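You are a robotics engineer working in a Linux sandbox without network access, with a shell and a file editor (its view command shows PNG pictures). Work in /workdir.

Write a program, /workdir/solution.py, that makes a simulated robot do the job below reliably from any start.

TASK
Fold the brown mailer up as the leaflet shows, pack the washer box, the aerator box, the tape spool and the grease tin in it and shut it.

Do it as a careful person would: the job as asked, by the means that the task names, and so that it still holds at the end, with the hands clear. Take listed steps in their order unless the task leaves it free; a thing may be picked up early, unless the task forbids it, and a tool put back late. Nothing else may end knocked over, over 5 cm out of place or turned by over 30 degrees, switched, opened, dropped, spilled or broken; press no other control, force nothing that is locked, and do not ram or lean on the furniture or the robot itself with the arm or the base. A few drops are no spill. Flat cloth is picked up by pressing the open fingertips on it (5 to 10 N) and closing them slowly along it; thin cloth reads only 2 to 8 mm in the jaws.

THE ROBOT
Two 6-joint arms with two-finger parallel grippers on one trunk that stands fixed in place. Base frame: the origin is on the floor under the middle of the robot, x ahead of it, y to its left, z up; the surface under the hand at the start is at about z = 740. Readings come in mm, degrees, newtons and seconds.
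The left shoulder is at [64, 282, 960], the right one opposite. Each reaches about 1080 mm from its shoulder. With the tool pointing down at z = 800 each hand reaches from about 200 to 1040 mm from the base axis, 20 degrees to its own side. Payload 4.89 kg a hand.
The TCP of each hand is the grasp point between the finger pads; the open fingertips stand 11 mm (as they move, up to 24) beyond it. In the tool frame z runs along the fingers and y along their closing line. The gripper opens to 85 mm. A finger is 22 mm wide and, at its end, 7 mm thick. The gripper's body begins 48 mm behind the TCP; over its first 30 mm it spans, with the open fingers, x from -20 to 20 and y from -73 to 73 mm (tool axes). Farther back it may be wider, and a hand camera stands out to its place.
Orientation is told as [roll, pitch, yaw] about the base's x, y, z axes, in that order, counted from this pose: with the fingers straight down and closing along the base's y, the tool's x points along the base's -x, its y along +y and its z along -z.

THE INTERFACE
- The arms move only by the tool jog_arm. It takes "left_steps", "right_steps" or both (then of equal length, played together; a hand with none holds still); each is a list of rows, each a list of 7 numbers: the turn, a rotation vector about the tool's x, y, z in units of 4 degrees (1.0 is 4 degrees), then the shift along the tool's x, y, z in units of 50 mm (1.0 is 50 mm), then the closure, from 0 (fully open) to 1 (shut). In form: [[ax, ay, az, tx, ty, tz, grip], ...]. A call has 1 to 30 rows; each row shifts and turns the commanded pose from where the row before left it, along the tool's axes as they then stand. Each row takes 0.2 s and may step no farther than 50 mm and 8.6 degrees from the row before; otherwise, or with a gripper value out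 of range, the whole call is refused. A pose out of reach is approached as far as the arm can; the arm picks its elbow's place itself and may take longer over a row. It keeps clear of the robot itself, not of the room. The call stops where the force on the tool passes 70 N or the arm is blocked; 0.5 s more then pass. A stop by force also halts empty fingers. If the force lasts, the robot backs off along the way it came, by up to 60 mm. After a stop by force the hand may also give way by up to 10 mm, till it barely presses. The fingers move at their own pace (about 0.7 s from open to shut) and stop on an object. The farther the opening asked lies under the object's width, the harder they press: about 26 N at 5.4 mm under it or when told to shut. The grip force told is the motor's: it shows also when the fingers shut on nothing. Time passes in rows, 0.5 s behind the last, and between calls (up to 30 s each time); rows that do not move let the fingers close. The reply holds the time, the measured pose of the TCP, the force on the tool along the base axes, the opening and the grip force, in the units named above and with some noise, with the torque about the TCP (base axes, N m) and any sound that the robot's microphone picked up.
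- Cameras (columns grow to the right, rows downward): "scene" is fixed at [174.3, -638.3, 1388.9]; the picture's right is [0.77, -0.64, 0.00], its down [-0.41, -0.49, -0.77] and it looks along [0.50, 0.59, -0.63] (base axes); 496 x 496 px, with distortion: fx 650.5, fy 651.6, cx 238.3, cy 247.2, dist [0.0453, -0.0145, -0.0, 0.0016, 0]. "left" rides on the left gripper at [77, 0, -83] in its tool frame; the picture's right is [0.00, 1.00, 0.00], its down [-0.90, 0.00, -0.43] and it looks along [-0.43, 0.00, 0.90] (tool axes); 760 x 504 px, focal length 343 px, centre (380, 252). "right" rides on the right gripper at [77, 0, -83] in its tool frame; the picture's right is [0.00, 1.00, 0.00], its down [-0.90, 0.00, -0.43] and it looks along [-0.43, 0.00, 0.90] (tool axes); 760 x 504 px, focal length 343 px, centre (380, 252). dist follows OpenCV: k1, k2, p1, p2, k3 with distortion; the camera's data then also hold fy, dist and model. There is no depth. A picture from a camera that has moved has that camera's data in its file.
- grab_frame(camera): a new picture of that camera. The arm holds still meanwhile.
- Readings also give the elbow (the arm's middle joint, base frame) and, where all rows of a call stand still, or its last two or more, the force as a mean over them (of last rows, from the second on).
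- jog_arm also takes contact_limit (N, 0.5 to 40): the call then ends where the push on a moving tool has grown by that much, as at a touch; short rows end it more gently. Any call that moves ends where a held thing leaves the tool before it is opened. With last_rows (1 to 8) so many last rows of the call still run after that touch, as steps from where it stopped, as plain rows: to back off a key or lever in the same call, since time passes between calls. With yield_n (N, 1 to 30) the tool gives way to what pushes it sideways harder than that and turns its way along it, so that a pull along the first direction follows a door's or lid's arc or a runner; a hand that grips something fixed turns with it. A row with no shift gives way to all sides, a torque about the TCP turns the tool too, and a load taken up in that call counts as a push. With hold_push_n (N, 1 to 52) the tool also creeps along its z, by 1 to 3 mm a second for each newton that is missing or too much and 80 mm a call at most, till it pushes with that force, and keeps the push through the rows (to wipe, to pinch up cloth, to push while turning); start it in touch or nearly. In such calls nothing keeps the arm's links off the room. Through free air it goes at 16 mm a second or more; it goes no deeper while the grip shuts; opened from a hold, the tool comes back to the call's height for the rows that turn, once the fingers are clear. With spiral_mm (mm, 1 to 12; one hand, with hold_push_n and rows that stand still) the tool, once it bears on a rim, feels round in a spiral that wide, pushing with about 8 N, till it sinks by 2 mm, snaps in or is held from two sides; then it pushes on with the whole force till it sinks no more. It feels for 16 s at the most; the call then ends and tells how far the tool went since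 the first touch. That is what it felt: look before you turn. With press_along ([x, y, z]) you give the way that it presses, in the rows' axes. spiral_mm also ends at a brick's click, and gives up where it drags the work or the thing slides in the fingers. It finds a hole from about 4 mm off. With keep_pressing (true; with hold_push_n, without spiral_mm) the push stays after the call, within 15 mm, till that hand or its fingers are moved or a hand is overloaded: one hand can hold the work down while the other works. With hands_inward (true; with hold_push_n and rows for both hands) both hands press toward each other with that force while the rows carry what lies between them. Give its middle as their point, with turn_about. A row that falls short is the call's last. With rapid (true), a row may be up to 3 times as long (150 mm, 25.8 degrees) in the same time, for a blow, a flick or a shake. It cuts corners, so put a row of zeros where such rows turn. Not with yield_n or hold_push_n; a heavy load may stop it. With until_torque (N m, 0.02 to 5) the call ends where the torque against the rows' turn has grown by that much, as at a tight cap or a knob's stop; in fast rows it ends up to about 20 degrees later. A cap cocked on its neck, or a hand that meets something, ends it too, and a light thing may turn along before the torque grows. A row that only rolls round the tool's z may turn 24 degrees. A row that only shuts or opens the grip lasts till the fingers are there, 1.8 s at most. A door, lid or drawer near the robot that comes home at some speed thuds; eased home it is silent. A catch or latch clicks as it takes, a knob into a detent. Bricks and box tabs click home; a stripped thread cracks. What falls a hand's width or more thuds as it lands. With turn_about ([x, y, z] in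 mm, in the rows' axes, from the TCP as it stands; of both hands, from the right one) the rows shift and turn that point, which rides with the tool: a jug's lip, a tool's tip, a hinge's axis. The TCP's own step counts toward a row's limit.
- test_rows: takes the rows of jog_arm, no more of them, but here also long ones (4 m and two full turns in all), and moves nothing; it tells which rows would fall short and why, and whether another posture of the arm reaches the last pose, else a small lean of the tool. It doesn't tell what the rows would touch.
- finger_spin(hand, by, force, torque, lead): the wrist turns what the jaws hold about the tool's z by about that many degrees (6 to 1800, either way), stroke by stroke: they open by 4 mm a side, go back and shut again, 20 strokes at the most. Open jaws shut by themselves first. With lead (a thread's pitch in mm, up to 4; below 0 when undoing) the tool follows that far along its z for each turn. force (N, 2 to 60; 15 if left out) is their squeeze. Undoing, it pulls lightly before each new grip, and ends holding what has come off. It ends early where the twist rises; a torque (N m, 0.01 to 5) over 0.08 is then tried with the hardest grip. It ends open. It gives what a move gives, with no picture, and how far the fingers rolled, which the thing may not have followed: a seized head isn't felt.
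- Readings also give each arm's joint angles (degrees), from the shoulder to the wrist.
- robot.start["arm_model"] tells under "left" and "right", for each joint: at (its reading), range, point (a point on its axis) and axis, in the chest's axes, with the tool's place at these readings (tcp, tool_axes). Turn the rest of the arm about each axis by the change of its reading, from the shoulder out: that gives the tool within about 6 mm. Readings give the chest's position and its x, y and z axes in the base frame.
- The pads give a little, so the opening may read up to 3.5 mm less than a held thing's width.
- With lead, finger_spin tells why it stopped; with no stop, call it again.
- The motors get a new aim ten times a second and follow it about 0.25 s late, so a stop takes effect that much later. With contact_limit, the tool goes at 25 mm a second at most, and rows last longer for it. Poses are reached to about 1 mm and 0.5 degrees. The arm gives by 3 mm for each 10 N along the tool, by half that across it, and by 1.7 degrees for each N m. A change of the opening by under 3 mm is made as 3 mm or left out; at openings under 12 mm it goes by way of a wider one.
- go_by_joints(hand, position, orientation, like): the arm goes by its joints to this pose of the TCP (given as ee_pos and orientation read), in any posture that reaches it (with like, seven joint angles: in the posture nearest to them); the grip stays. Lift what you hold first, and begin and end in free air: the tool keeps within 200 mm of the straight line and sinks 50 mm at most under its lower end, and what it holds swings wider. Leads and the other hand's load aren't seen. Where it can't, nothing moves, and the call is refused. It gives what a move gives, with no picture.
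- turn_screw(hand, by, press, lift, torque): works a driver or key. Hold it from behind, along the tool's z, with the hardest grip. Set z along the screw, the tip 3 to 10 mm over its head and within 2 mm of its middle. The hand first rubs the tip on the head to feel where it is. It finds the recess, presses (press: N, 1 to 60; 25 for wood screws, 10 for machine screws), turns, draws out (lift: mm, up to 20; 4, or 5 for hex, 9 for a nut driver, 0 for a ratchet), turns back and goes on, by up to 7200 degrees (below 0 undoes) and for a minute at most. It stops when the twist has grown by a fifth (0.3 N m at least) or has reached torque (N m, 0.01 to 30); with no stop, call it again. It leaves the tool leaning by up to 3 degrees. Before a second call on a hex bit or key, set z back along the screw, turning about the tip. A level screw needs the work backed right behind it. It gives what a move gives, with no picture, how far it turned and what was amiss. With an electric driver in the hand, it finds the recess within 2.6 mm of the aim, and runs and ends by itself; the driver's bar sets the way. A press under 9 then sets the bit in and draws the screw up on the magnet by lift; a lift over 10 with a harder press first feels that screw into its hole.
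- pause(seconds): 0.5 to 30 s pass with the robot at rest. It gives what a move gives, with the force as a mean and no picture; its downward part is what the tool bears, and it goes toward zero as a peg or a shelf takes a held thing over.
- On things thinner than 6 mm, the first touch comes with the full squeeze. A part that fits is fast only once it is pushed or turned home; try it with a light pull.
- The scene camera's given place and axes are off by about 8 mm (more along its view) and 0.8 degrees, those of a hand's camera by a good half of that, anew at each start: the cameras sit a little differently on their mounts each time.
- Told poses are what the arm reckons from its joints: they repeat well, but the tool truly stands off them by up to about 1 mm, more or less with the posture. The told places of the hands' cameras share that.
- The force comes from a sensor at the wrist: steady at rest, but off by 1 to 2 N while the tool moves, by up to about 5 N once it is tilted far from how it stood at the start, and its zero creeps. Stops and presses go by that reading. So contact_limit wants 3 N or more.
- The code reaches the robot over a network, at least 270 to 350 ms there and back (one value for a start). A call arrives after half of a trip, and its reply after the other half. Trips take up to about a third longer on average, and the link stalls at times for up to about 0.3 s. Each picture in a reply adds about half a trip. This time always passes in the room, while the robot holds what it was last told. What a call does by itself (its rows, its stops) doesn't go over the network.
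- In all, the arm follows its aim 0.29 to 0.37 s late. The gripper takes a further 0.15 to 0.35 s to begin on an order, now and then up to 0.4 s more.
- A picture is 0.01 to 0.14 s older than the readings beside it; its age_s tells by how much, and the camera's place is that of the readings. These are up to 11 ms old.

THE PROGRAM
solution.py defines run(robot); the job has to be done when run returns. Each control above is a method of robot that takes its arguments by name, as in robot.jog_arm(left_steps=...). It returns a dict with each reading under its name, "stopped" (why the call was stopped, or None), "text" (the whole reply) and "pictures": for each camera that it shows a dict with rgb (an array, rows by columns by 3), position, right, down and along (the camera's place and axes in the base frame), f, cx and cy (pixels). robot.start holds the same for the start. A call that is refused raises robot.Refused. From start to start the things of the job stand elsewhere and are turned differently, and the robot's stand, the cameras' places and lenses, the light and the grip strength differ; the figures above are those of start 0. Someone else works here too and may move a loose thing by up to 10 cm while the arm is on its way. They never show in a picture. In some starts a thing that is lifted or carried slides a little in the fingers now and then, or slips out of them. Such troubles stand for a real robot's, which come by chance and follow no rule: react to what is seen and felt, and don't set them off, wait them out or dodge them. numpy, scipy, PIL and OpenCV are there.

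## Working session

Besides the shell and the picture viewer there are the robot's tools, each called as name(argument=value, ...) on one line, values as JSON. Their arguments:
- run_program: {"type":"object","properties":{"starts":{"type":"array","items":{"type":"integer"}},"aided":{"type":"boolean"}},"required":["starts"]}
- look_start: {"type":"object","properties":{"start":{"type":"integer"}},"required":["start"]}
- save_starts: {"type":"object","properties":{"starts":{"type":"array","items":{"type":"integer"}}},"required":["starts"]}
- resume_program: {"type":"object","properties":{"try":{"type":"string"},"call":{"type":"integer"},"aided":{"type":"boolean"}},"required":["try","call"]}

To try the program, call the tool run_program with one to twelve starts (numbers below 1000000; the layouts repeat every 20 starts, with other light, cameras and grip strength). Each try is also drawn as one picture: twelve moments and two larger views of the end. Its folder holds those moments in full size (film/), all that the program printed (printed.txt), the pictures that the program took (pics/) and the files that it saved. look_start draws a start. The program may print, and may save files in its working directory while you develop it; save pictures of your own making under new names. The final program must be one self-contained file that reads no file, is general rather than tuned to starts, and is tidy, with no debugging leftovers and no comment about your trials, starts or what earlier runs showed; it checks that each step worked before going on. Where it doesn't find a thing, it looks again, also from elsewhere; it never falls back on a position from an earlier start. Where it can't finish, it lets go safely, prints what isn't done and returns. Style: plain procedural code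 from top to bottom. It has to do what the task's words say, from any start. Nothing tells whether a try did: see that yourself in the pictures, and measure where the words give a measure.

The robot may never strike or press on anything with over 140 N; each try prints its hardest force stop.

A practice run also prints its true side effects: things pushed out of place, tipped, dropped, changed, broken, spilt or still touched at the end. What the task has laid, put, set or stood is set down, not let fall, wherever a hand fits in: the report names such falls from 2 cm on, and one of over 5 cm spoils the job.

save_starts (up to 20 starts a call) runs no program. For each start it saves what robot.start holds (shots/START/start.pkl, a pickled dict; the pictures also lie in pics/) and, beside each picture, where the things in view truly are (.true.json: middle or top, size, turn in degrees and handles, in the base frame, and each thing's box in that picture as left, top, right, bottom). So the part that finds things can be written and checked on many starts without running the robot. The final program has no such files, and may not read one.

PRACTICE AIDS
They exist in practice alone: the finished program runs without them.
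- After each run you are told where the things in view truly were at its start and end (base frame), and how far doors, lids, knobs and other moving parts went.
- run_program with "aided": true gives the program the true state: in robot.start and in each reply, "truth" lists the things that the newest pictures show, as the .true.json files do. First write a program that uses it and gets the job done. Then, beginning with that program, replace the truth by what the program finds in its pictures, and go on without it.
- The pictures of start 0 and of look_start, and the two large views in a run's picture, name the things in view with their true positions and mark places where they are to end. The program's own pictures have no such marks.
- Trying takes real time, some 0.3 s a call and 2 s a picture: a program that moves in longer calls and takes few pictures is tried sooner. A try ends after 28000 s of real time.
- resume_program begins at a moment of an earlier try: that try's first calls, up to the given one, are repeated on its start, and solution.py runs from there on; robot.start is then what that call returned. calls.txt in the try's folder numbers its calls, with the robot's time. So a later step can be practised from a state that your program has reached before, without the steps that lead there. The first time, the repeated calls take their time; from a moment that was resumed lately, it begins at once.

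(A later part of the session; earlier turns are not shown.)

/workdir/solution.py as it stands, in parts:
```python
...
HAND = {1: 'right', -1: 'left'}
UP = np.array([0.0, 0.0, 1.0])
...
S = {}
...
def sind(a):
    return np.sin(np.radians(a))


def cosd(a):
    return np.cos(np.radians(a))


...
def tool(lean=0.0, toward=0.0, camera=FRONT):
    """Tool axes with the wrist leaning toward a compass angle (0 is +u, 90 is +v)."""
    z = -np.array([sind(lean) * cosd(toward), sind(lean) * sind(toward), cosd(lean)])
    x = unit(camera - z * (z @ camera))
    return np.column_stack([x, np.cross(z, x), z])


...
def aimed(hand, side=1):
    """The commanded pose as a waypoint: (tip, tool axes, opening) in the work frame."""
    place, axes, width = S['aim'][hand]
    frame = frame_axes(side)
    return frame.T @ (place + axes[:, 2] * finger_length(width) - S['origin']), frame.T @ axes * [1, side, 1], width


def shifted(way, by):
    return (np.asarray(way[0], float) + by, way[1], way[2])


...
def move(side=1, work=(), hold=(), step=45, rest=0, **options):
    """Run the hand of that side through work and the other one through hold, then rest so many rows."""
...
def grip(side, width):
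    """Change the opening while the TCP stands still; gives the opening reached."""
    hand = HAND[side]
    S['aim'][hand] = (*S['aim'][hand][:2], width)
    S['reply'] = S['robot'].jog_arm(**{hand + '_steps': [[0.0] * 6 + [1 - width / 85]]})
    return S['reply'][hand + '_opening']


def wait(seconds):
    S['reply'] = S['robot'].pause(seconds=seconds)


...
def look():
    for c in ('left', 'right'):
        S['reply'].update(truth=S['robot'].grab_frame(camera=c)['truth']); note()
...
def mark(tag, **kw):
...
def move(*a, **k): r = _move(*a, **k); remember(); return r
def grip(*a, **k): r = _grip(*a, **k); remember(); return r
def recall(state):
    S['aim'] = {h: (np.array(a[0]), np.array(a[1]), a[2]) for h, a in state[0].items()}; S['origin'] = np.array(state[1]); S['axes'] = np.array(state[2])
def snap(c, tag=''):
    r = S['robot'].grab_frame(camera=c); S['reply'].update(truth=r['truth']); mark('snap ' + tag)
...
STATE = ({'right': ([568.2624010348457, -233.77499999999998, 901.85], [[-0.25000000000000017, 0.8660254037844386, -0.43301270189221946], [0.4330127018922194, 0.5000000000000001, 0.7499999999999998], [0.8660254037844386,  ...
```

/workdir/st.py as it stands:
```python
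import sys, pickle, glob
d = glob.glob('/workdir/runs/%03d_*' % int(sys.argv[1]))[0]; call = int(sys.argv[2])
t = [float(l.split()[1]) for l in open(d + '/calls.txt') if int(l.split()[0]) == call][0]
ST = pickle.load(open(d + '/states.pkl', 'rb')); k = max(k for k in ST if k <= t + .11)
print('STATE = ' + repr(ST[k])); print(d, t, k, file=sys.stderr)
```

```bash
cd /workdir; ls; cat mk.sh; cat src/a_motion.py; cat src/b_slide.py
```

```text
arm.py
e1.py
e2.py
e3.py
e4.py
e5.py
e6.py
e7.py
e8.py
f1.py
f2.py
g1.py
g2.py
g3.py
g4.py
g5.py
g6.py
lib0.py
lib1.py
loc.py
mk.sh
mont.py
pics
r1.py
r2.py
runs
shots
sim.py
solution.py
src
st.py
start0
t1.py
t2.py
t3.py
t4.py
tools.py
v
cat src/[a-z]_*.py $1 > solution.py
if [ -n "$2" ]; then python3 st.py $2 $3 >> solution.py; fi
date
import cv2
import numpy as np
from scipy.spatial.transform import Rotation

TABLE = 740.0
HAND = {1: 'right', -1: 'left'}
UP = np.array([0.0, 0.0, 1.0])
FRONT = np.array([0.0, -1.0, 0.0])
OUT = np.array([1.0, 0.0, 0.0])

# The robot, its latest reply, the commanded poses and the work frame.
S = {}


class Trouble(Exception):
    """A step that could not be done."""


# ---------------------------------------------------------------- geometry

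def sind(a):
    return np.sin(np.radians(a))


def cosd(a):
    return np.cos(np.radians(a))


def unit(v):
    return np.asarray(v, float) / np.linalg.norm(v)


def turn(axis, degrees):
    return Rotation.from_rotvec(unit(axis) * np.radians(degrees)).as_matrix()


def wrap(angle, period=360.0):
    return (angle + period / 2) % period - period / 2


def tool(lean=0.0, toward=0.0, camera=FRONT):
    """Tool axes with the wrist leaning toward a compass angle (0 is +u, 90 is +v)."""
    z = -np.array([sind(lean) * cosd(toward), sind(lean) * sind(toward), cosd(lean)])
    x = unit(camera - z * (z @ camera))
    return np.column_stack([x, np.cross(z, x), z])


def finger_length(width):
    """How far the fingertips stand beyond the TCP."""
    return float(np.interp(width, [0, 21, 43, 64, 75, 85], [23.7, 23.9, 21.9, 17.9, 14.6, 10.7]))


def set_frame(x, y, yaw):
    """Lay the work frame (u to the right, v toward the lid, z up) on the table."""
    S['origin'] = np.array([x, y, TABLE])
    S['axes'] = turn(UP, yaw)


def frame_axes(side):
    """Work frame axes; for side -1 they are mirrored, so one path serves both sides."""
    return S['axes'] * [side, 1, 1]


# ------------------------------------------------------------------ motion

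def measured(hand):
    reply = S['reply']
    axes = Rotation.from_euler('xyz', reply[hand + '_orientation'], degrees=True).as_matrix() * [-1, 1, -1]
    return np.array(reply[hand + '_ee_pos'], float), axes


def tip_of(hand, side=1):
    """Measured place of the point between the fingertips, in the work frame."""
    place, axes = measured(hand)
    tip = place + axes[:, 2] * finger_length(S['reply'][hand + '_opening'])
    return frame_axes(side).T @ (tip - S['origin'])


def aimed(hand, side=1):
    """The commanded pose as a waypoint: (tip, tool axes, opening) in the work frame."""
    place, axes, width = S['aim'][hand]
    frame = frame_axes(side)
    return frame.T @ (place + axes[:, 2] * finger_length(width) - S['origin']), frame.T @ axes * [1, side, 1], width


def shifted(way, by):
    return (np.asarray(way[0], float) + by, way[1], way[2])


def poses_along(hand, side, ways, step):
    """One TCP pose a row through the waypoints; a fourth item sets a waypoint's own step."""
    frame = frame_axes(side)
    tip, axes, width = aimed(hand, side)
    poses = []
    for way in ways:
        to_tip, to_axes, to_width = np.asarray(way[0], float), way[1], way[2]
        swing = Rotation.from_matrix(axes.T @ to_axes).as_rotvec()
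        angle = np.degrees(np.linalg.norm(swing))
        length = np.linalg.norm(to_tip - tip)
        reach = length + 0.45 * angle + abs(finger_length(to_width) - finger_length(width))
        count = int(np.ceil(max(1, length / (way[3] if len(way) > 3 else step), reach / 49, angle / 8.4) - 1e-6))
        for part in np.arange(1, count + 1) / count:
            now = frame @ axes @ Rotation.from_rotvec(swing * part).as_matrix() * [1, side, 1]
            opening = width + (to_width - width) * part
            point = S['origin'] + frame @ (tip + (to_tip - tip) * part)
            poses.append((point - now[:, 2] * finger_length(opening), now, opening))
        tip, axes, width = to_tip, to_axes, to_width
    return poses


def move(side=1, work=(), hold=(), step=45, rest=0, **options):
    """Run the hand of that side through work and the other one through hold, then rest so many rows."""
    paths = {HAND[side * sign]: poses_along(HAND[side * sign], side, ways, step)
             for sign, ways in ((1, work), (-1, hold)) if len(ways)}
    count = max(map(len, paths.values())) + rest
    for first in range(0, count, 30):
        steps = {}
        for hand, path in paths.items():
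            rows = []
            for index in range(first, min(first + 30, count)):
                place, axes, _ = S['aim'][hand]
                to_place, to_axes, width = S['aim'][hand] = path[min(index, len(path) - 1)]
                swing = Rotation.from_matrix(axes.T @ to_axes).as_rotvec(degrees=True) / 4
                rows.append([*map(float, swing), *map(float, axes.T @ (to_place - place) / 50), float(np.clip(1 - width / 85, 0, 1))])
            steps[hand + '_steps'] = rows
        S['reply'] = S['robot'].jog_arm(**steps, **options)
        if S['reply']['stopped'] or 'out of reach' in S['reply']['text']:
            for hand in paths:
                S['aim'][hand] = (*measured(hand), S['aim'][hand][2])
            return False
    return True


def grip(side, width):
    """Change the opening while the TCP stands still; gives the opening reached."""
    hand = HAND[side]
    S['aim'][hand] = (*S['aim'][hand][:2], width)
    S['reply'] = S['robot'].jog_arm(**{hand + '_steps': [[0.0] * 6 + [1 - width / 85]]})
    return S['reply'][hand + '_opening']


def wait(seconds):
    S['reply'] = S['robot'].pause(seconds=seconds)


def begin(robot):
    S.update(robot=robot, reply=robot.start)
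    S['aim'] = {hand: (*measured(hand), min(85.0, robot.start[hand + '_opening'])) for hand in HAND.values()}
    set_frame(0, 0, -90)

# ------------------------------------------------------- placing the blank

def slide_blank(start, goal, corners):
    """Set a fingertip in two of the corners between ears and side walls and lead the blank to goal.

    Poses are (x, y, yaw); a corner is given by the signs of its u and v.
    """
    set_frame(0, 0, 0)
    start, goal = np.array(start, float), np.array(goal, float)
    middle = turn(UP, (start[2] + goal[2]) / 2)
    camera = min((OUT, -OUT, FRONT, -FRONT), key=lambda c: (middle @ c)[0])
    reach = np.array([140, 59, 0]) + ([11, 7, 0] if camera[0] else [7, 11, 0])
    corners = sorted((np.array([*c, 0]) for c in corners), key=lambda c: (middle @ (c * reach))[1])

    def at(corner, pose, slack, height):
        axes = turn(UP, pose[2])
        return ([pose[0], pose[1], height] + axes @ ((reach + slack) * corner), axes @ tool(camera=camera), 0)

    count = int(np.ceil((np.hypot(*(goal - start)[:2]) + 2.9 * abs(goal[2] - start[2])) / 14)) + 4
    ease = np.cumsum([min(k + 1, count - k, 5) for k in range(count)])
    right, left = ([at(c, start, 7, 70), at(c, start, 7, 8)] for c in corners)
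    move(work=right, hold=left)
    right, left = ([(*at(c, start, 7, -1), 5), (*at(c, start, 0.3, -1), 4)]
                   + [at(c, start + (goal - start) * part, 0.3, -1) for part in ease / ease[-1]] for c in corners)
    move(work=right, hold=left); mark('slid')
    right, left = ([at(c, goal, 4, 0), at(c, goal, 6, 70)] for c in corners)
    move(work=right, hold=left)
```

```bash
cd /workdir; cat src/c_fold.py; cat src/z_dev.py; cat r2.py; ls runs/023_start14 runs/023_start14/pics; tail -40 runs/023_start14/printed.txt
```

```text
# ----------------------------------------------------------------- folding

HALF_DEPTH = 56.5
HALF_WIDTH = 88.3
OVERHANG = 38.0
SLACK = 79.0
PRESS = -4.5
CLEAR = ((210, -20, 180), tool(10), 0)


def about_u(hinge_v, angle, radius, u):
    """Point at that angle from +v (toward up) around a crease that runs along u."""
    return np.array([u, hinge_v + radius * cosd(angle), 1.5 + radius * sind(angle)])


def pressing(u, v, axes):
    """Waypoints that set the shut fingers on the flat card with about 20 N."""
    corner = 8 * abs(axes[2, 0]) + 7 * abs(axes[2, 1])
    return [((u, v, 16 + corner), axes, 0), ((u, v, corner - 5.5), axes, 0, 8)]


def lower_pad(point, axes, width, depth=0.0):
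    """Waypoint that puts the inner face of the lower pad on a point, depth from its tip."""
    across = axes[:, 1] * np.sign(axes[2, 1])
    return (point + axes[:, 2] * depth + across * width / 2, axes, width)


def raise_back_wall():
    upright, stand = tool(20, 180), tool(45, 180)

    def low(toward):
        return tool(60, toward, UP)

    move(work=[((130, 280, 120), low(22), 0), ((130, 280, 12), low(22), 0)],
         hold=[((-60, -117, 90), upright, 0), ((-60, -117, 12), upright, 0), ((-60, -117, -5), upright, 0, 4)]); mark('tilted')
    move(work=[((45, 255, 12), low(22), 0, 25), ((45, 255, 20), low(22), 0)]); mark('under')
    move(hold=[((-60, -117, 15), upright, 0, 6), ((-120, -8, 45), stand, 0), *pressing(-120, -8, stand)]); mark('held')

    def behind(angle, radius):
        point = about_u(HALF_DEPTH, angle, radius, 45) + np.interp(angle, [10, 90], [12, 9.5]) * np.array([0, sind(angle), -cosd(angle)])
        return (point, low(np.interp(angle, [12, 50, 90, 120], [22, 35, 35, 55])), 0)

    move(work=[behind(a, np.interp(a, [95, 140], [200, 52])) for a in (*np.linspace(12, 130, 20), *np.linspace(134, BW_TOP, 7))], rest=2); mark('over')
    wait(HOLD); mark('waited')
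    move(work=[*(behind(a, 52)[:1] + (low(55), 0) for a in (145, 130, 115, 100, 85)), ((110, 130, 90), low(55), 0), ((220, 110, 150), low(30), 0)]); mark('free')


def raise_front_wall():
    stand, axes, width = tool(25, 180), tool(36, -90, OUT), 64

    def at(angle):
        swing = turn(-OUT, angle)
        if angle < 52:
            return lower_pad([45, -HALF_DEPTH, 1.5] + swing @ [0, -63, -1.5], axes, width, 18)
        return lower_pad([45, -HALF_DEPTH, 1.5] + swing @ [0, -45, -1.5], axes, width)

    start = shifted(at(0), [0, -19, -6])
    move(work=[((200, 60, 180), tool(10), 0), shifted(start, [40, 40, 130]), shifted(start, [0, 10, 70]), shifted(start, 25 * UP), start],
         hold=[shifted(aimed('left'), 25 * UP), ((-60, -20, 24), stand, 0), *pressing(-50, 18, stand)]); mark('ready')
    move(work=[shifted(at(0), -6 * UP)], step=10); mark('under')
    move(work=[at(a) for a in np.linspace(0, 137, 21)], rest=2); mark('over')
    wait(HOLD); mark('waited')
    move(work=[at(a) for a in (120, 100, 80, 60)] + [shifted(at(60), [0, 0, 70]), CLEAR],
         hold=[aimed('left')] * 4 + [((-50, 0, 30), stand, 0), ((-60, -20, 100), stand, 0)]); mark('free')


def wall_hold(angle, rise=0.0, width=0, tilt=0.0):
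    """The holding hand's waypoint with the front wall between its pads, the wall standing at that angle.

    rise lifts the hand, below 0 it presses; tilt tips the box back about its rear crease.
    """
    lean, tip_back = turn(OUT, 90 - angle), turn(OUT, -tilt)
    tip = np.array([-36, -2 * HALF_DEPTH, 1.5]) + lean @ [0, 0, 36.5 + rise]
    return (tip_back @ tip + [0, HALF_DEPTH, 0], tip_back @ lean @ tool(18, 180, -OUT), width)


def take_front_wall(side, angle):
    move(side, hold=[wall_hold(angle, 110, 36), wall_hold(angle, 0, 36), wall_hold(angle, 0, 20)]); mark('astride')
    grip(-side, 0); mark('pinched')


def leave_front_wall(side, angle):
    grip(-side, 30)
    move(side, hold=[wall_hold(angle, 110, 30), (CLEAR[0] * np.array([-1, 1, 1]), tool(10, 180), 0)]); mark('left')


def change_hands(side, angle):
    """The hand of this side stops holding the front wall and the other one takes over."""
    move(-side, hold=[wall_hold(angle)])
    take_front_wall(side, angle)
    leave_front_wall(-side, angle)
    move(side, hold=[wall_hold(angle, PRESS)])


def carry_box(side, x):
    by = x - S['origin'][0]
    move(side, hold=[wall_hold(SLACK, tilt=3), (*shifted(wall_hold(SLACK, tilt=3), [0, by, 0]), 22), shifted(wall_hold(SLACK, PRESS), [0, by, 0])])
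    S['origin'][0] = x; mark('carried')


def fold_ear(side, end):
    """end is -1 for the front ear, 1 for the back ear."""

    def at(angle):
        axes = tool(32, -10) if end < 0 else tool(48, np.interp(angle, [20, 150], [10, -28]))
        along = np.array([cosd(angle), -end * sind(angle), 0])
        behind = np.array([sind(angle), end * cosd(angle), 0])
        corner = 11 * abs(behind @ axes[:, 0]) + 7 * abs(behind @ axes[:, 1])
        return ([85, HALF_DEPTH * end, 20] + 40 * along + (1.5 + corner) * behind, axes, 0)

    start = shifted(at(0), [0, 25 * end, 0])
    if end < 0:
        move(side, work=[shifted(start, [30, 0, 90]), start])
    else:
        move(side, work=[shifted(start, [70, -60, 60]), shifted(start, [70, 0, 10]), start])
    mark('ready')
    move(side, work=[at(a) for a in np.linspace(0, 152 if end < 0 else 156, 14)], rest=2); mark('over')
    wait(HOLD / 2)
    move(side, work=[at(a) for a in (135, 110, 85, 65)] + [shifted(at(65), [40, -10 * end, 70])]); mark('free')


def behind_side_wall(angle):
    point = [HALF_WIDTH, np.interp(angle, [25, 65], [-41, -12]), 1.5] + turn([0, -1, 0], angle) @ [np.interp(angle, [5, 12, 45, 76], [124, 116, 116, 82]), 0, -1.5]
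    return (point, tool(np.interp(angle, [20, 60], [55, 60])), 0)


def raise_side_wall(side, top):
    start = behind_side_wall(4.5)
    move(side, work=[shifted(start, [45, 0, 70]), shifted(start, [45, 0, 2])], hold=[wall_hold(SLACK + a / 4, tilt=a) for a in np.linspace(0, 24, 6)]); mark('lifted')
    move(side, work=[start], step=15); mark('under')
    move(side, hold=[*(wall_hold(SLACK + a / 4, tilt=a) for a in np.linspace(20, 0, 6)), wall_hold(SLACK, PRESS)]); mark('down')
    move(side, work=[behind_side_wall(a) for a in np.linspace(12, top, 11)]); mark('up')


def let_side_wall_go(side):
    wait(HOLD / 2)
    move(side, work=[*(behind_side_wall(a) for a in (70, 55, 40, 30)), shifted(behind_side_wall(30), [60, 0, 40]), shifted(CLEAR, 30 * OUT)]); mark('free')


def roll_side_wall(side):
    width = 50

    def astride(height, lean, opening, gap=1.0):
        axes = tool(lean)
        return (np.array([89.8 + gap, -12, height]) + opening / 2 * np.array([-cosd(lean), 0, sind(lean)]), axes, opening)

    move(side, work=[shifted(CLEAR, 40 * OUT), shifted(behind_side_wall(30), [60, 0, 40]), *(behind_side_wall(a) for a in np.linspace(30, 76, 7))]); mark('up')
    grip(side, width); mark('open')
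    move(side, work=[astride(48, 60, width, 7)], hold=[wall_hold(90, PRESS)], step=10); mark('60')
    move(side, work=[astride(46, 40, width, 6), astride(44, 20, width, 3)]); mark('20')
    move(side, work=[astride(40, 0, width)]); mark('0')
    move(side, work=[astride(28, 0, width)], step=6); snap(HAND[side], 'down')
    move(side, work=[astride(28, 0, w, 2) for w in np.linspace(46, 18, 8)], rest=1); snap(HAND[side], 'closing')
    move(side, work=[astride(28, 0, 18, 4.1)]); grip(side, 0); snap(HAND[side], 'shut')
    grip(side, 22); mark('open')
    move(side, work=[shifted(aimed(HAND[side], side), 80 * UP)]); mark('free')


def nudge_back_wall(side):
    axes = tool(50, 40, UP)
    move(side, work=[((220, 130, 150), axes, 0), ((40, 120, 130), axes, 0), ((40, 80, 130), axes, 0), ((40, 46, 130), axes, 0, 8)], rest=3); mark('nudged')
    move(side, work=[((40, 90, 130), axes, 0, 12), ((220, 130, 150), axes, 0)]); mark('free')


def fold_sides():
    take_front_wall(1, SLACK); carry_box(1, 500)
    for end in (1, -1):
        fold_ear(1, end)
    change_hands(-1, SLACK)
    for end in (1, -1):
        fold_ear(-1, end)
    raise_side_wall(-1, 86); let_side_wall_go(-1)
    change_hands(1, SLACK)
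    raise_side_wall(1, 86); let_side_wall_go(1)
    nudge_back_wall(1)
    roll_side_wall(1)
    change_hands(-1, 90)
    roll_side_wall(-1)

HOLD = 8; BW_TOP = 158; EAR_TOP = 152
TR = {}; LAST = {}
def note():
    for t in S['reply'].get('truth', []): TR[t['name']] = t
    return [t['name'] for t in S['reply'].get('truth', [])]
def ang(n): note(); return TR['brown mailer ' + n]['now']
def look():
    for c in ('left', 'right'):
        S['reply'].update(truth=S['robot'].grab_frame(camera=c)['truth']); note()
def true_frame():
    note(); m = TR['brown mailer']; set_frame(m['centre'][0], m['centre'][1], m['yaw'])
def mark(tag, **kw):
    if tag in QUIET: return
    seen = note(); r = S['reply']; m = TR['brown mailer']
    s = '%5.1f %-8s' % (r['time'], tag)
    for h in ('left', 'right'):
        F = S['axes'].T @ np.array(r[h + '_ft_force']); e = np.linalg.norm(measured(h)[0] - S['aim'][h][0])
        if np.linalg.norm(F) > 2 or e > 3: s += ' %sF[%.0f %.0f %.0f]e%.0f' % (h[0], *F, e)
    s += ' ' + ' '.join(''.join(w[0] for w in n.split()[2:]).upper() + '=%d' % round(TR[n]['now']) for n in sorted(seen) if 'now' in TR[n] and abs(TR[n]['now'] - LAST.get(n, 0)) >= 1.5 and LAST.update({n: TR[n]['now']}) is None)
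    p = S['axes'].T @ (np.array(m['centre']) - S['origin'])
    s += ' | %.0f %.0f y%.1f t%.0f' % (p[0], p[1], wrap(m['yaw'] - np.degrees(np.arctan2(S['axes'][1, 0], S['axes'][0, 0]))), m['tilt'])
    if r.get('stopped'): s += ' STOP ' + r['stopped'][:150]
    for l in r['text'].split('\n'):
        if l and l.split(':')[0] not in KNOWN and 'joints allow' not in l: s += ' NOTE ' + l[:150]
    if type(S['robot']).__module__ == 'sim':
        s += '  // ' + S['robot'].contacts() + ' // ' + S['robot'].arms.report()
        S['robot'].shot(tag, **{**VIEW, **kw})
    print(s)
KNOWN = ['time', 'chest position', 'chest axes'] + [h + '_' + k for h in HAND.values() for k in ('ee_pos', 'orientation', 'ft_force', 'ft_torque', 'opening', 'finger_force', 'joint angles', 'elbow', 'mean force', 'still pressing with')]
QUIET = []; VIEW = {}; ARMS = False

STATES = {}
_move, _grip = move, grip
def remember(): STATES[round(S['reply']['time'], 1)] = ({h: (a[0].tolist(), a[1].tolist(), a[2]) for h, a in S['aim'].items()}, S['origin'].tolist(), S['axes'].tolist())
def move(*a, **k): r = _move(*a, **k); remember(); return r
def grip(*a, **k): r = _grip(*a, **k); remember(); return r
def recall(state):
    S['aim'] = {h: (np.array(a[0]), np.array(a[1]), a[2]) for h, a in state[0].items()}; S['origin'] = np.array(state[1]); S['axes'] = np.array(state[2])
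def snap(c, tag=''):
    r = S['robot'].grab_frame(camera=c); S['reply'].update(truth=r['truth']); mark('snap ' + tag)
def run(robot):
    import pickle
    begin(robot); note()
    try: main()
    finally: pickle.dump(STATES, open('states.pkl', 'wb'))
def main():
    recall(STATE); look(); true_frame(); QUIET.extend(['astride', 'left', 'ready', 'under', 'lifted', 'down', 'pinched', 'waited'])
    raise_front_wall()
    take_front_wall(1, SLACK); carry_box(1, 500)
    for end in (1, -1):
        fold_ear(1, end)
    change_hands(-1, SLACK)
    for end in (1, -1):
        fold_ear(-1, end)
    raise_side_wall(-1, 86); let_side_wall_go(-1)
    change_hands(1, SLACK)
    raise_side_wall(1, 86); let_side_wall_go(1)
    snap('right')
    nudge_back_wall(1)
    snap('right')
    roll_side_wall(1)
    snap('right')
runs/023_start14:
calls.txt
film
film.png
pics
printed.txt
solution.py
states.pkl

runs/023_start14/pics:
025_left.json
025_left.png
026_right.json
026_right.png
093_right.json
093_right.png
097_right.json
097_right.png
105_right.json
105_right.png
107_right.json
107_right.png
110_right.json
110_right.png
114_right.json
114_right.png
 65.0 over     lF[1 1 16]e6 rF[-0 -1 2]e2 BW=79 FW=132 LBE=-4 L=2 RBE=-4 | -0 1 y1.0 t0
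 78.5 free     lF[0 1 -2]e0 FW=78 | 0 0 y1.0 t0
 86.9 carried  lF[1 -1 8]e4  | 3 1 y0.0 t0
 93.9 over     lF[-0 -1 9]e4 RBE=150 | 3 1 y0.0 t0
100.9 free     lF[-2 -1 8]e4 RBE=87 | 3 1 y0.0 t0
107.3 over     lF[-0 -1 9]e4 RFE=151 | 3 2 y0.0 t0
114.3 free     lF[-1 -1 8]e4 RFE=88 | 3 2 y0.0 t0
136.2 over     lF[-0 -1 -2]e1 rF[2 -2 11]e3 LBE=146 | 1 1 y0.0 t0
143.3 free     lF[1 1 -3]e1 rF[1 -0 9]e3 LBE=85 | 1 1 y0.0 t0
149.6 over     lF[-1 1 -3]e0 rF[1 0 7]e3 LFE=147 | 1 1 y0.0 t0
156.6 free     lF[0 1 -3]e1 rF[2 0 8]e3 LFE=85 | 1 1 y0.0 t0
166.1 up       lF[-0 2 -4]e1 rF[1 -1 10]e3 LBE=88 LFE=88 LIW=4 LOW=84 LWT=5 | 2 2 y-1.0 t0
174.3 free     rF[0 -0 9]e3 BW=74 LBE=85 LFE=85 LIW=1 | 2 2 y0.0 t0
199.4 up       lF[-4 -2 11]e4 rF[2 1 -0]e0 LOW=45 LWT=1 RIW=4 ROW=86 RWT=5 | 1 1 y0.0 t0
207.6 free     lF[-1 -1 7]e4 RIW=1 | 1 1 y0.0 t0
207.6 snap     lF[-1 -1 7]e4  | 1 1 y0.0 t0
213.4 nudged   lF[-1 -1 9]e4 rF[2 1 -0]e1 BW=92 FW=81 LBE=88 L=7 | 1 1 y0.0 t3
216.2 free     lF[-2 -1 9]e4 BW=84 FW=78 LBE=85 L=2 | 1 1 y0.0 t0
216.2 snap     lF[-2 -1 9]e4  | 1 1 y0.0 t0
222.1 up       lF[0 -1 9]e4 ROW=78 RWT=2 | 1 1 y0.0 t0
223.9 open     lF[-1 -1 9]e4 RBE=89 ROW=85 | 1 1 y0.0 t0
225.7 60       lF[1 -0 9]e4 rF[3 1 1]e1 FW=89 RBE=90 RFE=90 RIW=12 ROW=90 RWT=24 | 1 1 y0.0 t0
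227.8 20       lF[1 0 9]e4 rF[1 1 2]e1 RIW=10 RWT=87 | 1 1 y0.0 t0
229.6 0        lF[1 0 10]e4 rF[1 -0 3]e1 RIW=27 RWT=93 | 1 1 y0.0 t0
231.0 snap down lF[1 0 10]e4 RIW=36 RWT=95 | 1 1 y0.0 t0
234.9 snap closing lF[1 1 9]e4 rF[-3 -0 -0]e2 RIW=66 | 1 1 y0.0 t0
237.9 snap shut lF[5 1 8]e4 rF[-3 -0 2]e1 RIW=82 RWT=84 | 3 1 y0.0 t0
240.4 open     lF[4 1 8]e4 ROW=89 RWT=81 | 2 1 y0.0 t0
241.8 free     lF[-0 1 8]e4 RBE=87 RFE=88 RIW=44 RWT=55 | 1 1 y0.0 t0
241.8 snap     lF[-0 1 8]e4  | 1 1 y0.0 t0
```

```bash
cd /workdir; cat mont.py; python3 mont.py 2 4 1.0 runs/023_start14/pics/105_right.png runs/023_start14/pics/107_right.png runs/023_start14/pics/110_right.png runs/023_start14/pics/114_right.png; tail -25 runs/023_start14/calls.txt | cut -c1-200
```

```text
import sys,numpy as np
from PIL import Image, ImageDraw
def mont(files,cols,out,flip=False,scale=1.0,label=True):
    ims=[]
    for f in files:
        im=Image.open(f).convert('RGB')
        if flip: im=im.rotate(180)
        if scale!=1: im=im.resize((int(im.width*scale),int(im.height*scale)),Image.LANCZOS)
        if label: ImageDraw.Draw(im).text((3,3),f.split('/')[-1],fill=(255,255,0))
        ims.append(im)
    w=max(i.width for i in ims);h=max(i.height for i in ims)
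    rows=(len(ims)+cols-1)//cols
    M=Image.new('RGB',(w*cols,h*rows))
    for k,im in enumerate(ims): M.paste(im,((k%cols)*w,(k//cols)*h))
    M.save(out)
if __name__=='__main__':
    mont(sys.argv[4:],int(sys.argv[1]),'v/a.png',flip=sys.argv[2]=='f',scale=float(sys.argv[3]))
61 192.0 s jog_arm
62 193.8 s jog_arm
63 196.2 s jog_arm
64 199.4 s jog_arm
65 204.2 s pause
66 207.6 s jog_arm
67 207.9 s grab_frame
68 213.4 s jog_arm
69 216.2 s jog_arm
70 216.5 s grab_frame
71 222.1 s jog_arm
72 223.9 s jog_arm
73 225.7 s jog_arm
74 227.8 s jog_arm
75 229.6 s jog_arm
76 231.0 s jog_arm
77 231.3 s grab_frame
78 234.9 s jog_arm
79 235.2 s grab_frame
80 236.6 s jog_arm
81 237.9 s jog_arm
82 238.2 s grab_frame
83 240.4 s jog_arm
84 241.8 s jog_arm
85 242.1 s grab_frame
```

View /workdir/v/a.png

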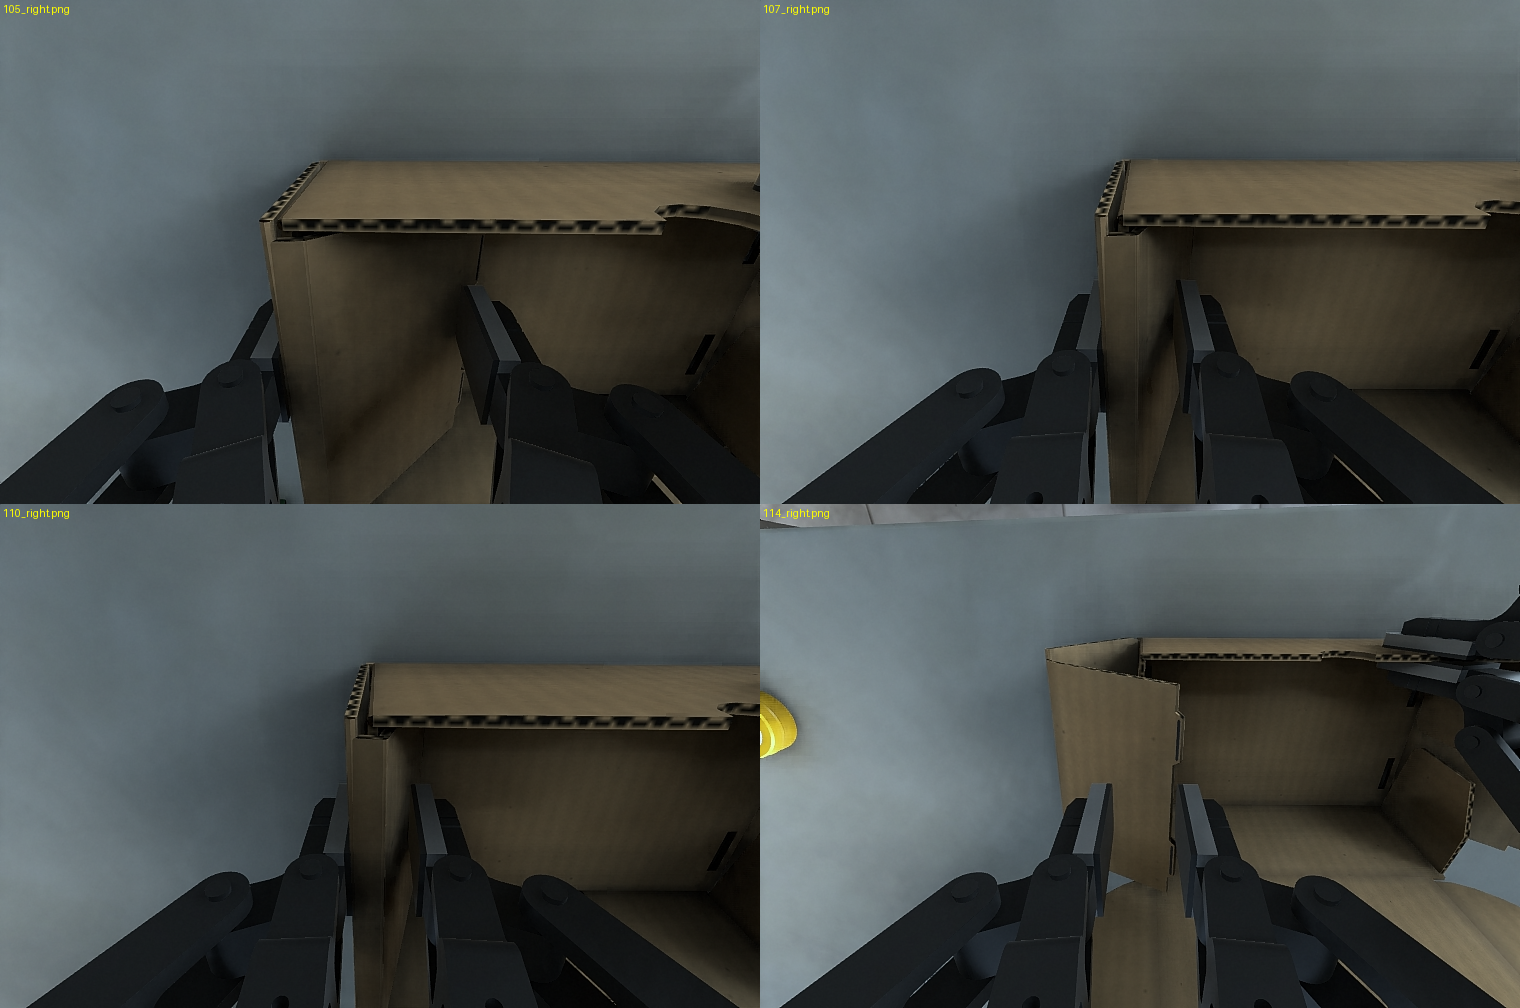

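```bash
cd /workdir; cat st.py; cat > r3.py <<'EOF'
def main():
    recall(STATE); look(); side = 1
    def astride(height, lean, opening, gap=1.0):
        axes = tool(lean)
        return (np.array([89.8 + gap, -12, height]) + opening / 2 * np.array([-cosd(lean), 0, sind(lean)]), axes, opening)
    def op(): print('   opening', S['reply']['right_opening'], S['reply']['right_finger_force'])
    move(side, work=[astride(28, 0, w, 2) for w in np.linspace(46, 30, 4)], rest=1); mark('closing'); op()
    move(side, work=[astride(7, 0, 30, 2)], step=5); snap('right', 'deep'); op()
    move(side, work=[astride(7, 0, 22, 3)], rest=3); mark('22'); op()
    move(side, work=[astride(7, 0, 18, 4.1)], rest=3); mark('18'); op()
    grip(side, 0); snap('right', 'shut'); op()
    wait(2); mark('waited'); op()
    grip(side, 26); mark('open'); op()
    move(side, work=[shifted(aimed(HAND[side], side), 80 * UP)]); snap('right', 'free')
EOF
sh mk.sh r3.py 23 76; tail -c 600 solution.py
```

```text
import sys, pickle, glob
d = glob.glob('/workdir/runs/%03d_*' % int(sys.argv[1]))[0]; call = int(sys.argv[2])
t = [float(l.split()[1]) for l in open(d + '/calls.txt') if int(l.split()[0]) == call][0]
ST = pickle.load(open(d + '/states.pkl', 'rb')); k = max(k for k in ST if k <= t + .11)
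print('STATE = ' + repr(ST[k])); print(d, t, k, file=sys.stderr)
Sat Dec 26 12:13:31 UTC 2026
4899496702500844, 0.9993908270190951, -8.660501352195237e-17], [1.4966269652163417e-18, 8.660553974892664e-17, -0.9999999999999987]], np.float64(50.0)), 'left': ([445.04639369526717, 49.269132701219355, 796.0400394361951], [[0.03319139375433467, 0.9993908270190958, -0.010784537576205257], [0.9504771583621139, -0.03489949670250086, -0.30882874957133394], [-0.3090169943749473, -3.995744793438529e-17, -0.9510565162951531]], np.float64(0.0))}, [500.0, 4.0, 740.0], [[-0.034899496702500865, 0.9993908270190957, 0.0], [-0.9993908270190957, -0.034899496702500865, 0.0], [0.0, 0.0, 0.9999999999999998]])/workdir/runs/023_start14 231.0 231.0
```

resume_program(try="023_start14", call=76, aided=true)

```text
start 14: the program ran to its end; ended at 250 s after 13 calls; force stops 0; side effects: parcel front is still touched; picture: runs/024_start14/film.png
truly, at the start (base frame, mm): brown mailer middle [521.0, 36.0, 741.0], turned -84.0 degrees; washer box middle [528.0, 307.0, 749.0], turned -152.0 degrees; brown mailer inside top [525.0, 37.0, 743.0], turned -84.0 degrees; aerator box middle [674.0, -140.0, 749.0], turned -18.0 degrees; tape spool middle [753.0, 242.0, 748.0], turned -133.0 degrees; grease tin middle [483.0, -329.0, 748.0], turned -41.0 degrees; brown mailer right inner wall middle [541.0, -152.0, 741.0], turned to 0.0 degrees (shut 90.0, open 0.0); brown mailer right wall top middle [537.0, -118.0, 741.0], turned to 0.0 degrees (shut 90.0, open 0.0); brown mailer right outer wall middle [534.0, -83.0, 741.0], turned to -0.0 degrees (shut 90.0, open 0.0); brown mailer right front ear middle [446.0, -82.0, 741.0], turned to -0.0 degrees (shut 90.0,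 open 0.0); brown mailer right back ear middle [619.0, -64.0, 741.0], turned to 0.0 degrees (shut 90.0, open 0.0); brown mailer right lid wing middle [705.0, -45.0, 741.0], turned to 0.0 degrees (shut 90.0, open 0.0); brown mailer front wall middle [433.0, 27.0, 741.0], turned to 0.0 degrees (shut 90.0, open 0.0); brown mailer left lid wing middle [683.0, 155.0, 741.0], turned to 0.0 degrees (shut 90.0, open 0.0); brown mailer left inner wall middle [500.0, 224.0, 741.0], turned to 0.0 degrees (shut 90.0, open 0.0); brown mailer back wall middle [608.0, 46.0, 741.0], turned to -0.0 degrees (shut 90.0, open 0.0)
truly, at the end (base frame, mm): brown mailer middle [501.0, 3.0, 742.0], turned -92.0 degrees; brown mailer inside top [505.0, 3.0, 743.0], turned -92.0 degrees; aerator box middle [673.0, -146.0, 749.0], turned -5.0 degrees; tape spool middle [753.0, 242.0, 748.0], turned -133.0 degrees; grease tin middle [483.0, -329.0, 748.0], turned -41.0 degrees; brown mailer right wall top middle [498.0, -82.0, 805.0], turned to 77.5 degrees (shut 90.0, open 0.0); brown mailer front wall middle [444.0, 5.0, 773.0], turned to 89.3 degrees (shut 90.0, open 0.0); brown mailer left front ear middle [472.0, 91.0, 772.0], turned to 85.3 degrees (shut 90.0, open 0.0); brown mailer right inner wall middle [498.0, -78.0, 775.0], turned to 101.7 degrees (shut 90.0, open 0.0); brown mailer right outer wall middle [498.0, -86.0, 773.0], turned to 89.7 degrees (shut 90.0, open 0.0); brown mailer right lid wing middle [563.0, -100.0, 859.0], turned to 0.0 degrees (shut 90.0, open 0.0); brown mailer right front ear middle [466.0, -81.0, 772.0], turned to 89.5 degrees (shut 90.0, open 0.0); brown mailer left outer wall middle [505.0, 114.0, 764.0], turned to 44.2 degrees (shut 90.0, open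 0.0); brown mailer left back ear middle [539.0, 89.0, 774.0], turned to 84.6 degrees (shut 90.0, open 0.0); brown mailer lid middle [567.0, 0.0, 859.0], turned to 1.7 degrees (shut 90.0, open 0.0); brown mailer back wall middle [560.0, 1.0, 773.0], turned to 84.7 degrees (shut 90.0, open 0.0)
truly, parts that move: brown mailer right inner wall turns from 90 (shut) to 0 (open) degrees: 0 at the start, 0 to 110.1 on the way, 101.7 at the end; brown mailer right wall top turns from 90 (shut) to 0 (open) degrees: 0 at the start, 0 to 98.3 on the way, 77.5 at the end; brown mailer right outer wall turns from 90 (shut) to 0 (open) degrees: -0 at the start, -0 to 90.4 on the way, 89.7 at the end; brown mailer right front ear turns from 90 (shut) to 0 (open) degrees: -0 at the start, -0 to 150.8 on the way, 89.5 at the end; brown mailer right back ear turns from 90 (shut) to 0 (open) degrees: 0 at the start, -3.7 to 149.6 on the way, 89.5 at the end; brown mailer right lid wing turns from 90 (shut) to 0 (open) degrees: 0 at the start, 0 to 0 on the way, 0 at the end; brown mailer front wall turns from 90 (shut) to 0 (open) degrees: 0 at the start, -0.1 to 132.1 on the way, 89.3 at the end; brown mailer left lid wing turns from 90 (shut) to 0 (open) degrees: 0 at the start, -0.1 to 0 on the way, -0.1 at the end
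234.4 closing  lF[1 -0 1]e4 BW=86 FW=89 LBE=85 LFE=85 LOW=44 RBE=90 RFE=90 RIW=52 ROW=90 RWT=98 | 1 1 y0.0 t0 STOP stopped in row 5 (right hand): the held thing left the tool; the commanded pose is now the measured one NOTE stopped in row 5 (right hand): the held thing left the tool; the commanded pose is now the measured one
   opening 29.9 0.6
236.4 snap deep lF[1 1 -2]e4 rF[0 0 3]e0 RIW=62 | 1 1 y0.0 t0
   opening 30.4 1.6
239.6 22       lF[0 0 -1]e4 RIW=97 RWT=75 | 1 1 y0.0 t0 STOP stopped in row 4 (right hand): the held thing left the tool; the commanded pose is now the measured one NOTE stopped in row 4 (right hand): the held thing left the tool; the commanded pose is now the measured one
   opening 21.5 0.1
241.3 18       lF[3 1 -2]e5 rF[-3 0 -0]e1  | 3 1 y0.0 t0
   opening 18.3 1.9
242.9 snap shut lF[-2 0 -1]e4 rF[3 3 -0]e1 RIW=110 RWT=70 | 1 1 y0.0 t0
   opening 9.3 24.6
246.2 waited   lF[-3 -0 -1]e4 rF[3 2 -0]e1  | 1 1 y0.0 t0
   opening 9.3 24.7
247.8 open     lF[-0 1 -1]e4 RIW=102 RWT=77 | 1 1 y0.0 t0
   opening 26.4 0.0
249.2 snap free lF[-0 1 -2]e4 L=2 | 1 1 y0.0 t0
```

```bash
cd /workdir; ls runs/024_start14/pics; python3 mont.py 2 n 1.0 $(ls runs/024_start14/pics/*.png | tail -4); tail -14 runs/024_start14/calls.txt
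```

```text
107_left.json
107_left.png
108_right.json
108_right.png
111_right.json
111_right.png
116_right.json
116_right.png
120_right.json
120_right.png
76 231.0 s jog_arm
77 231.3 s grab_frame
78 231.8 s grab_frame
79 234.4 s jog_arm
80 236.4 s jog_arm
81 236.7 s grab_frame
82 239.6 s jog_arm
83 241.3 s jog_arm
84 242.9 s jog_arm
85 243.2 s grab_frame
86 246.2 s pause
87 247.8 s jog_arm
88 249.2 s jog_arm
89 249.5 s grab_frame
```

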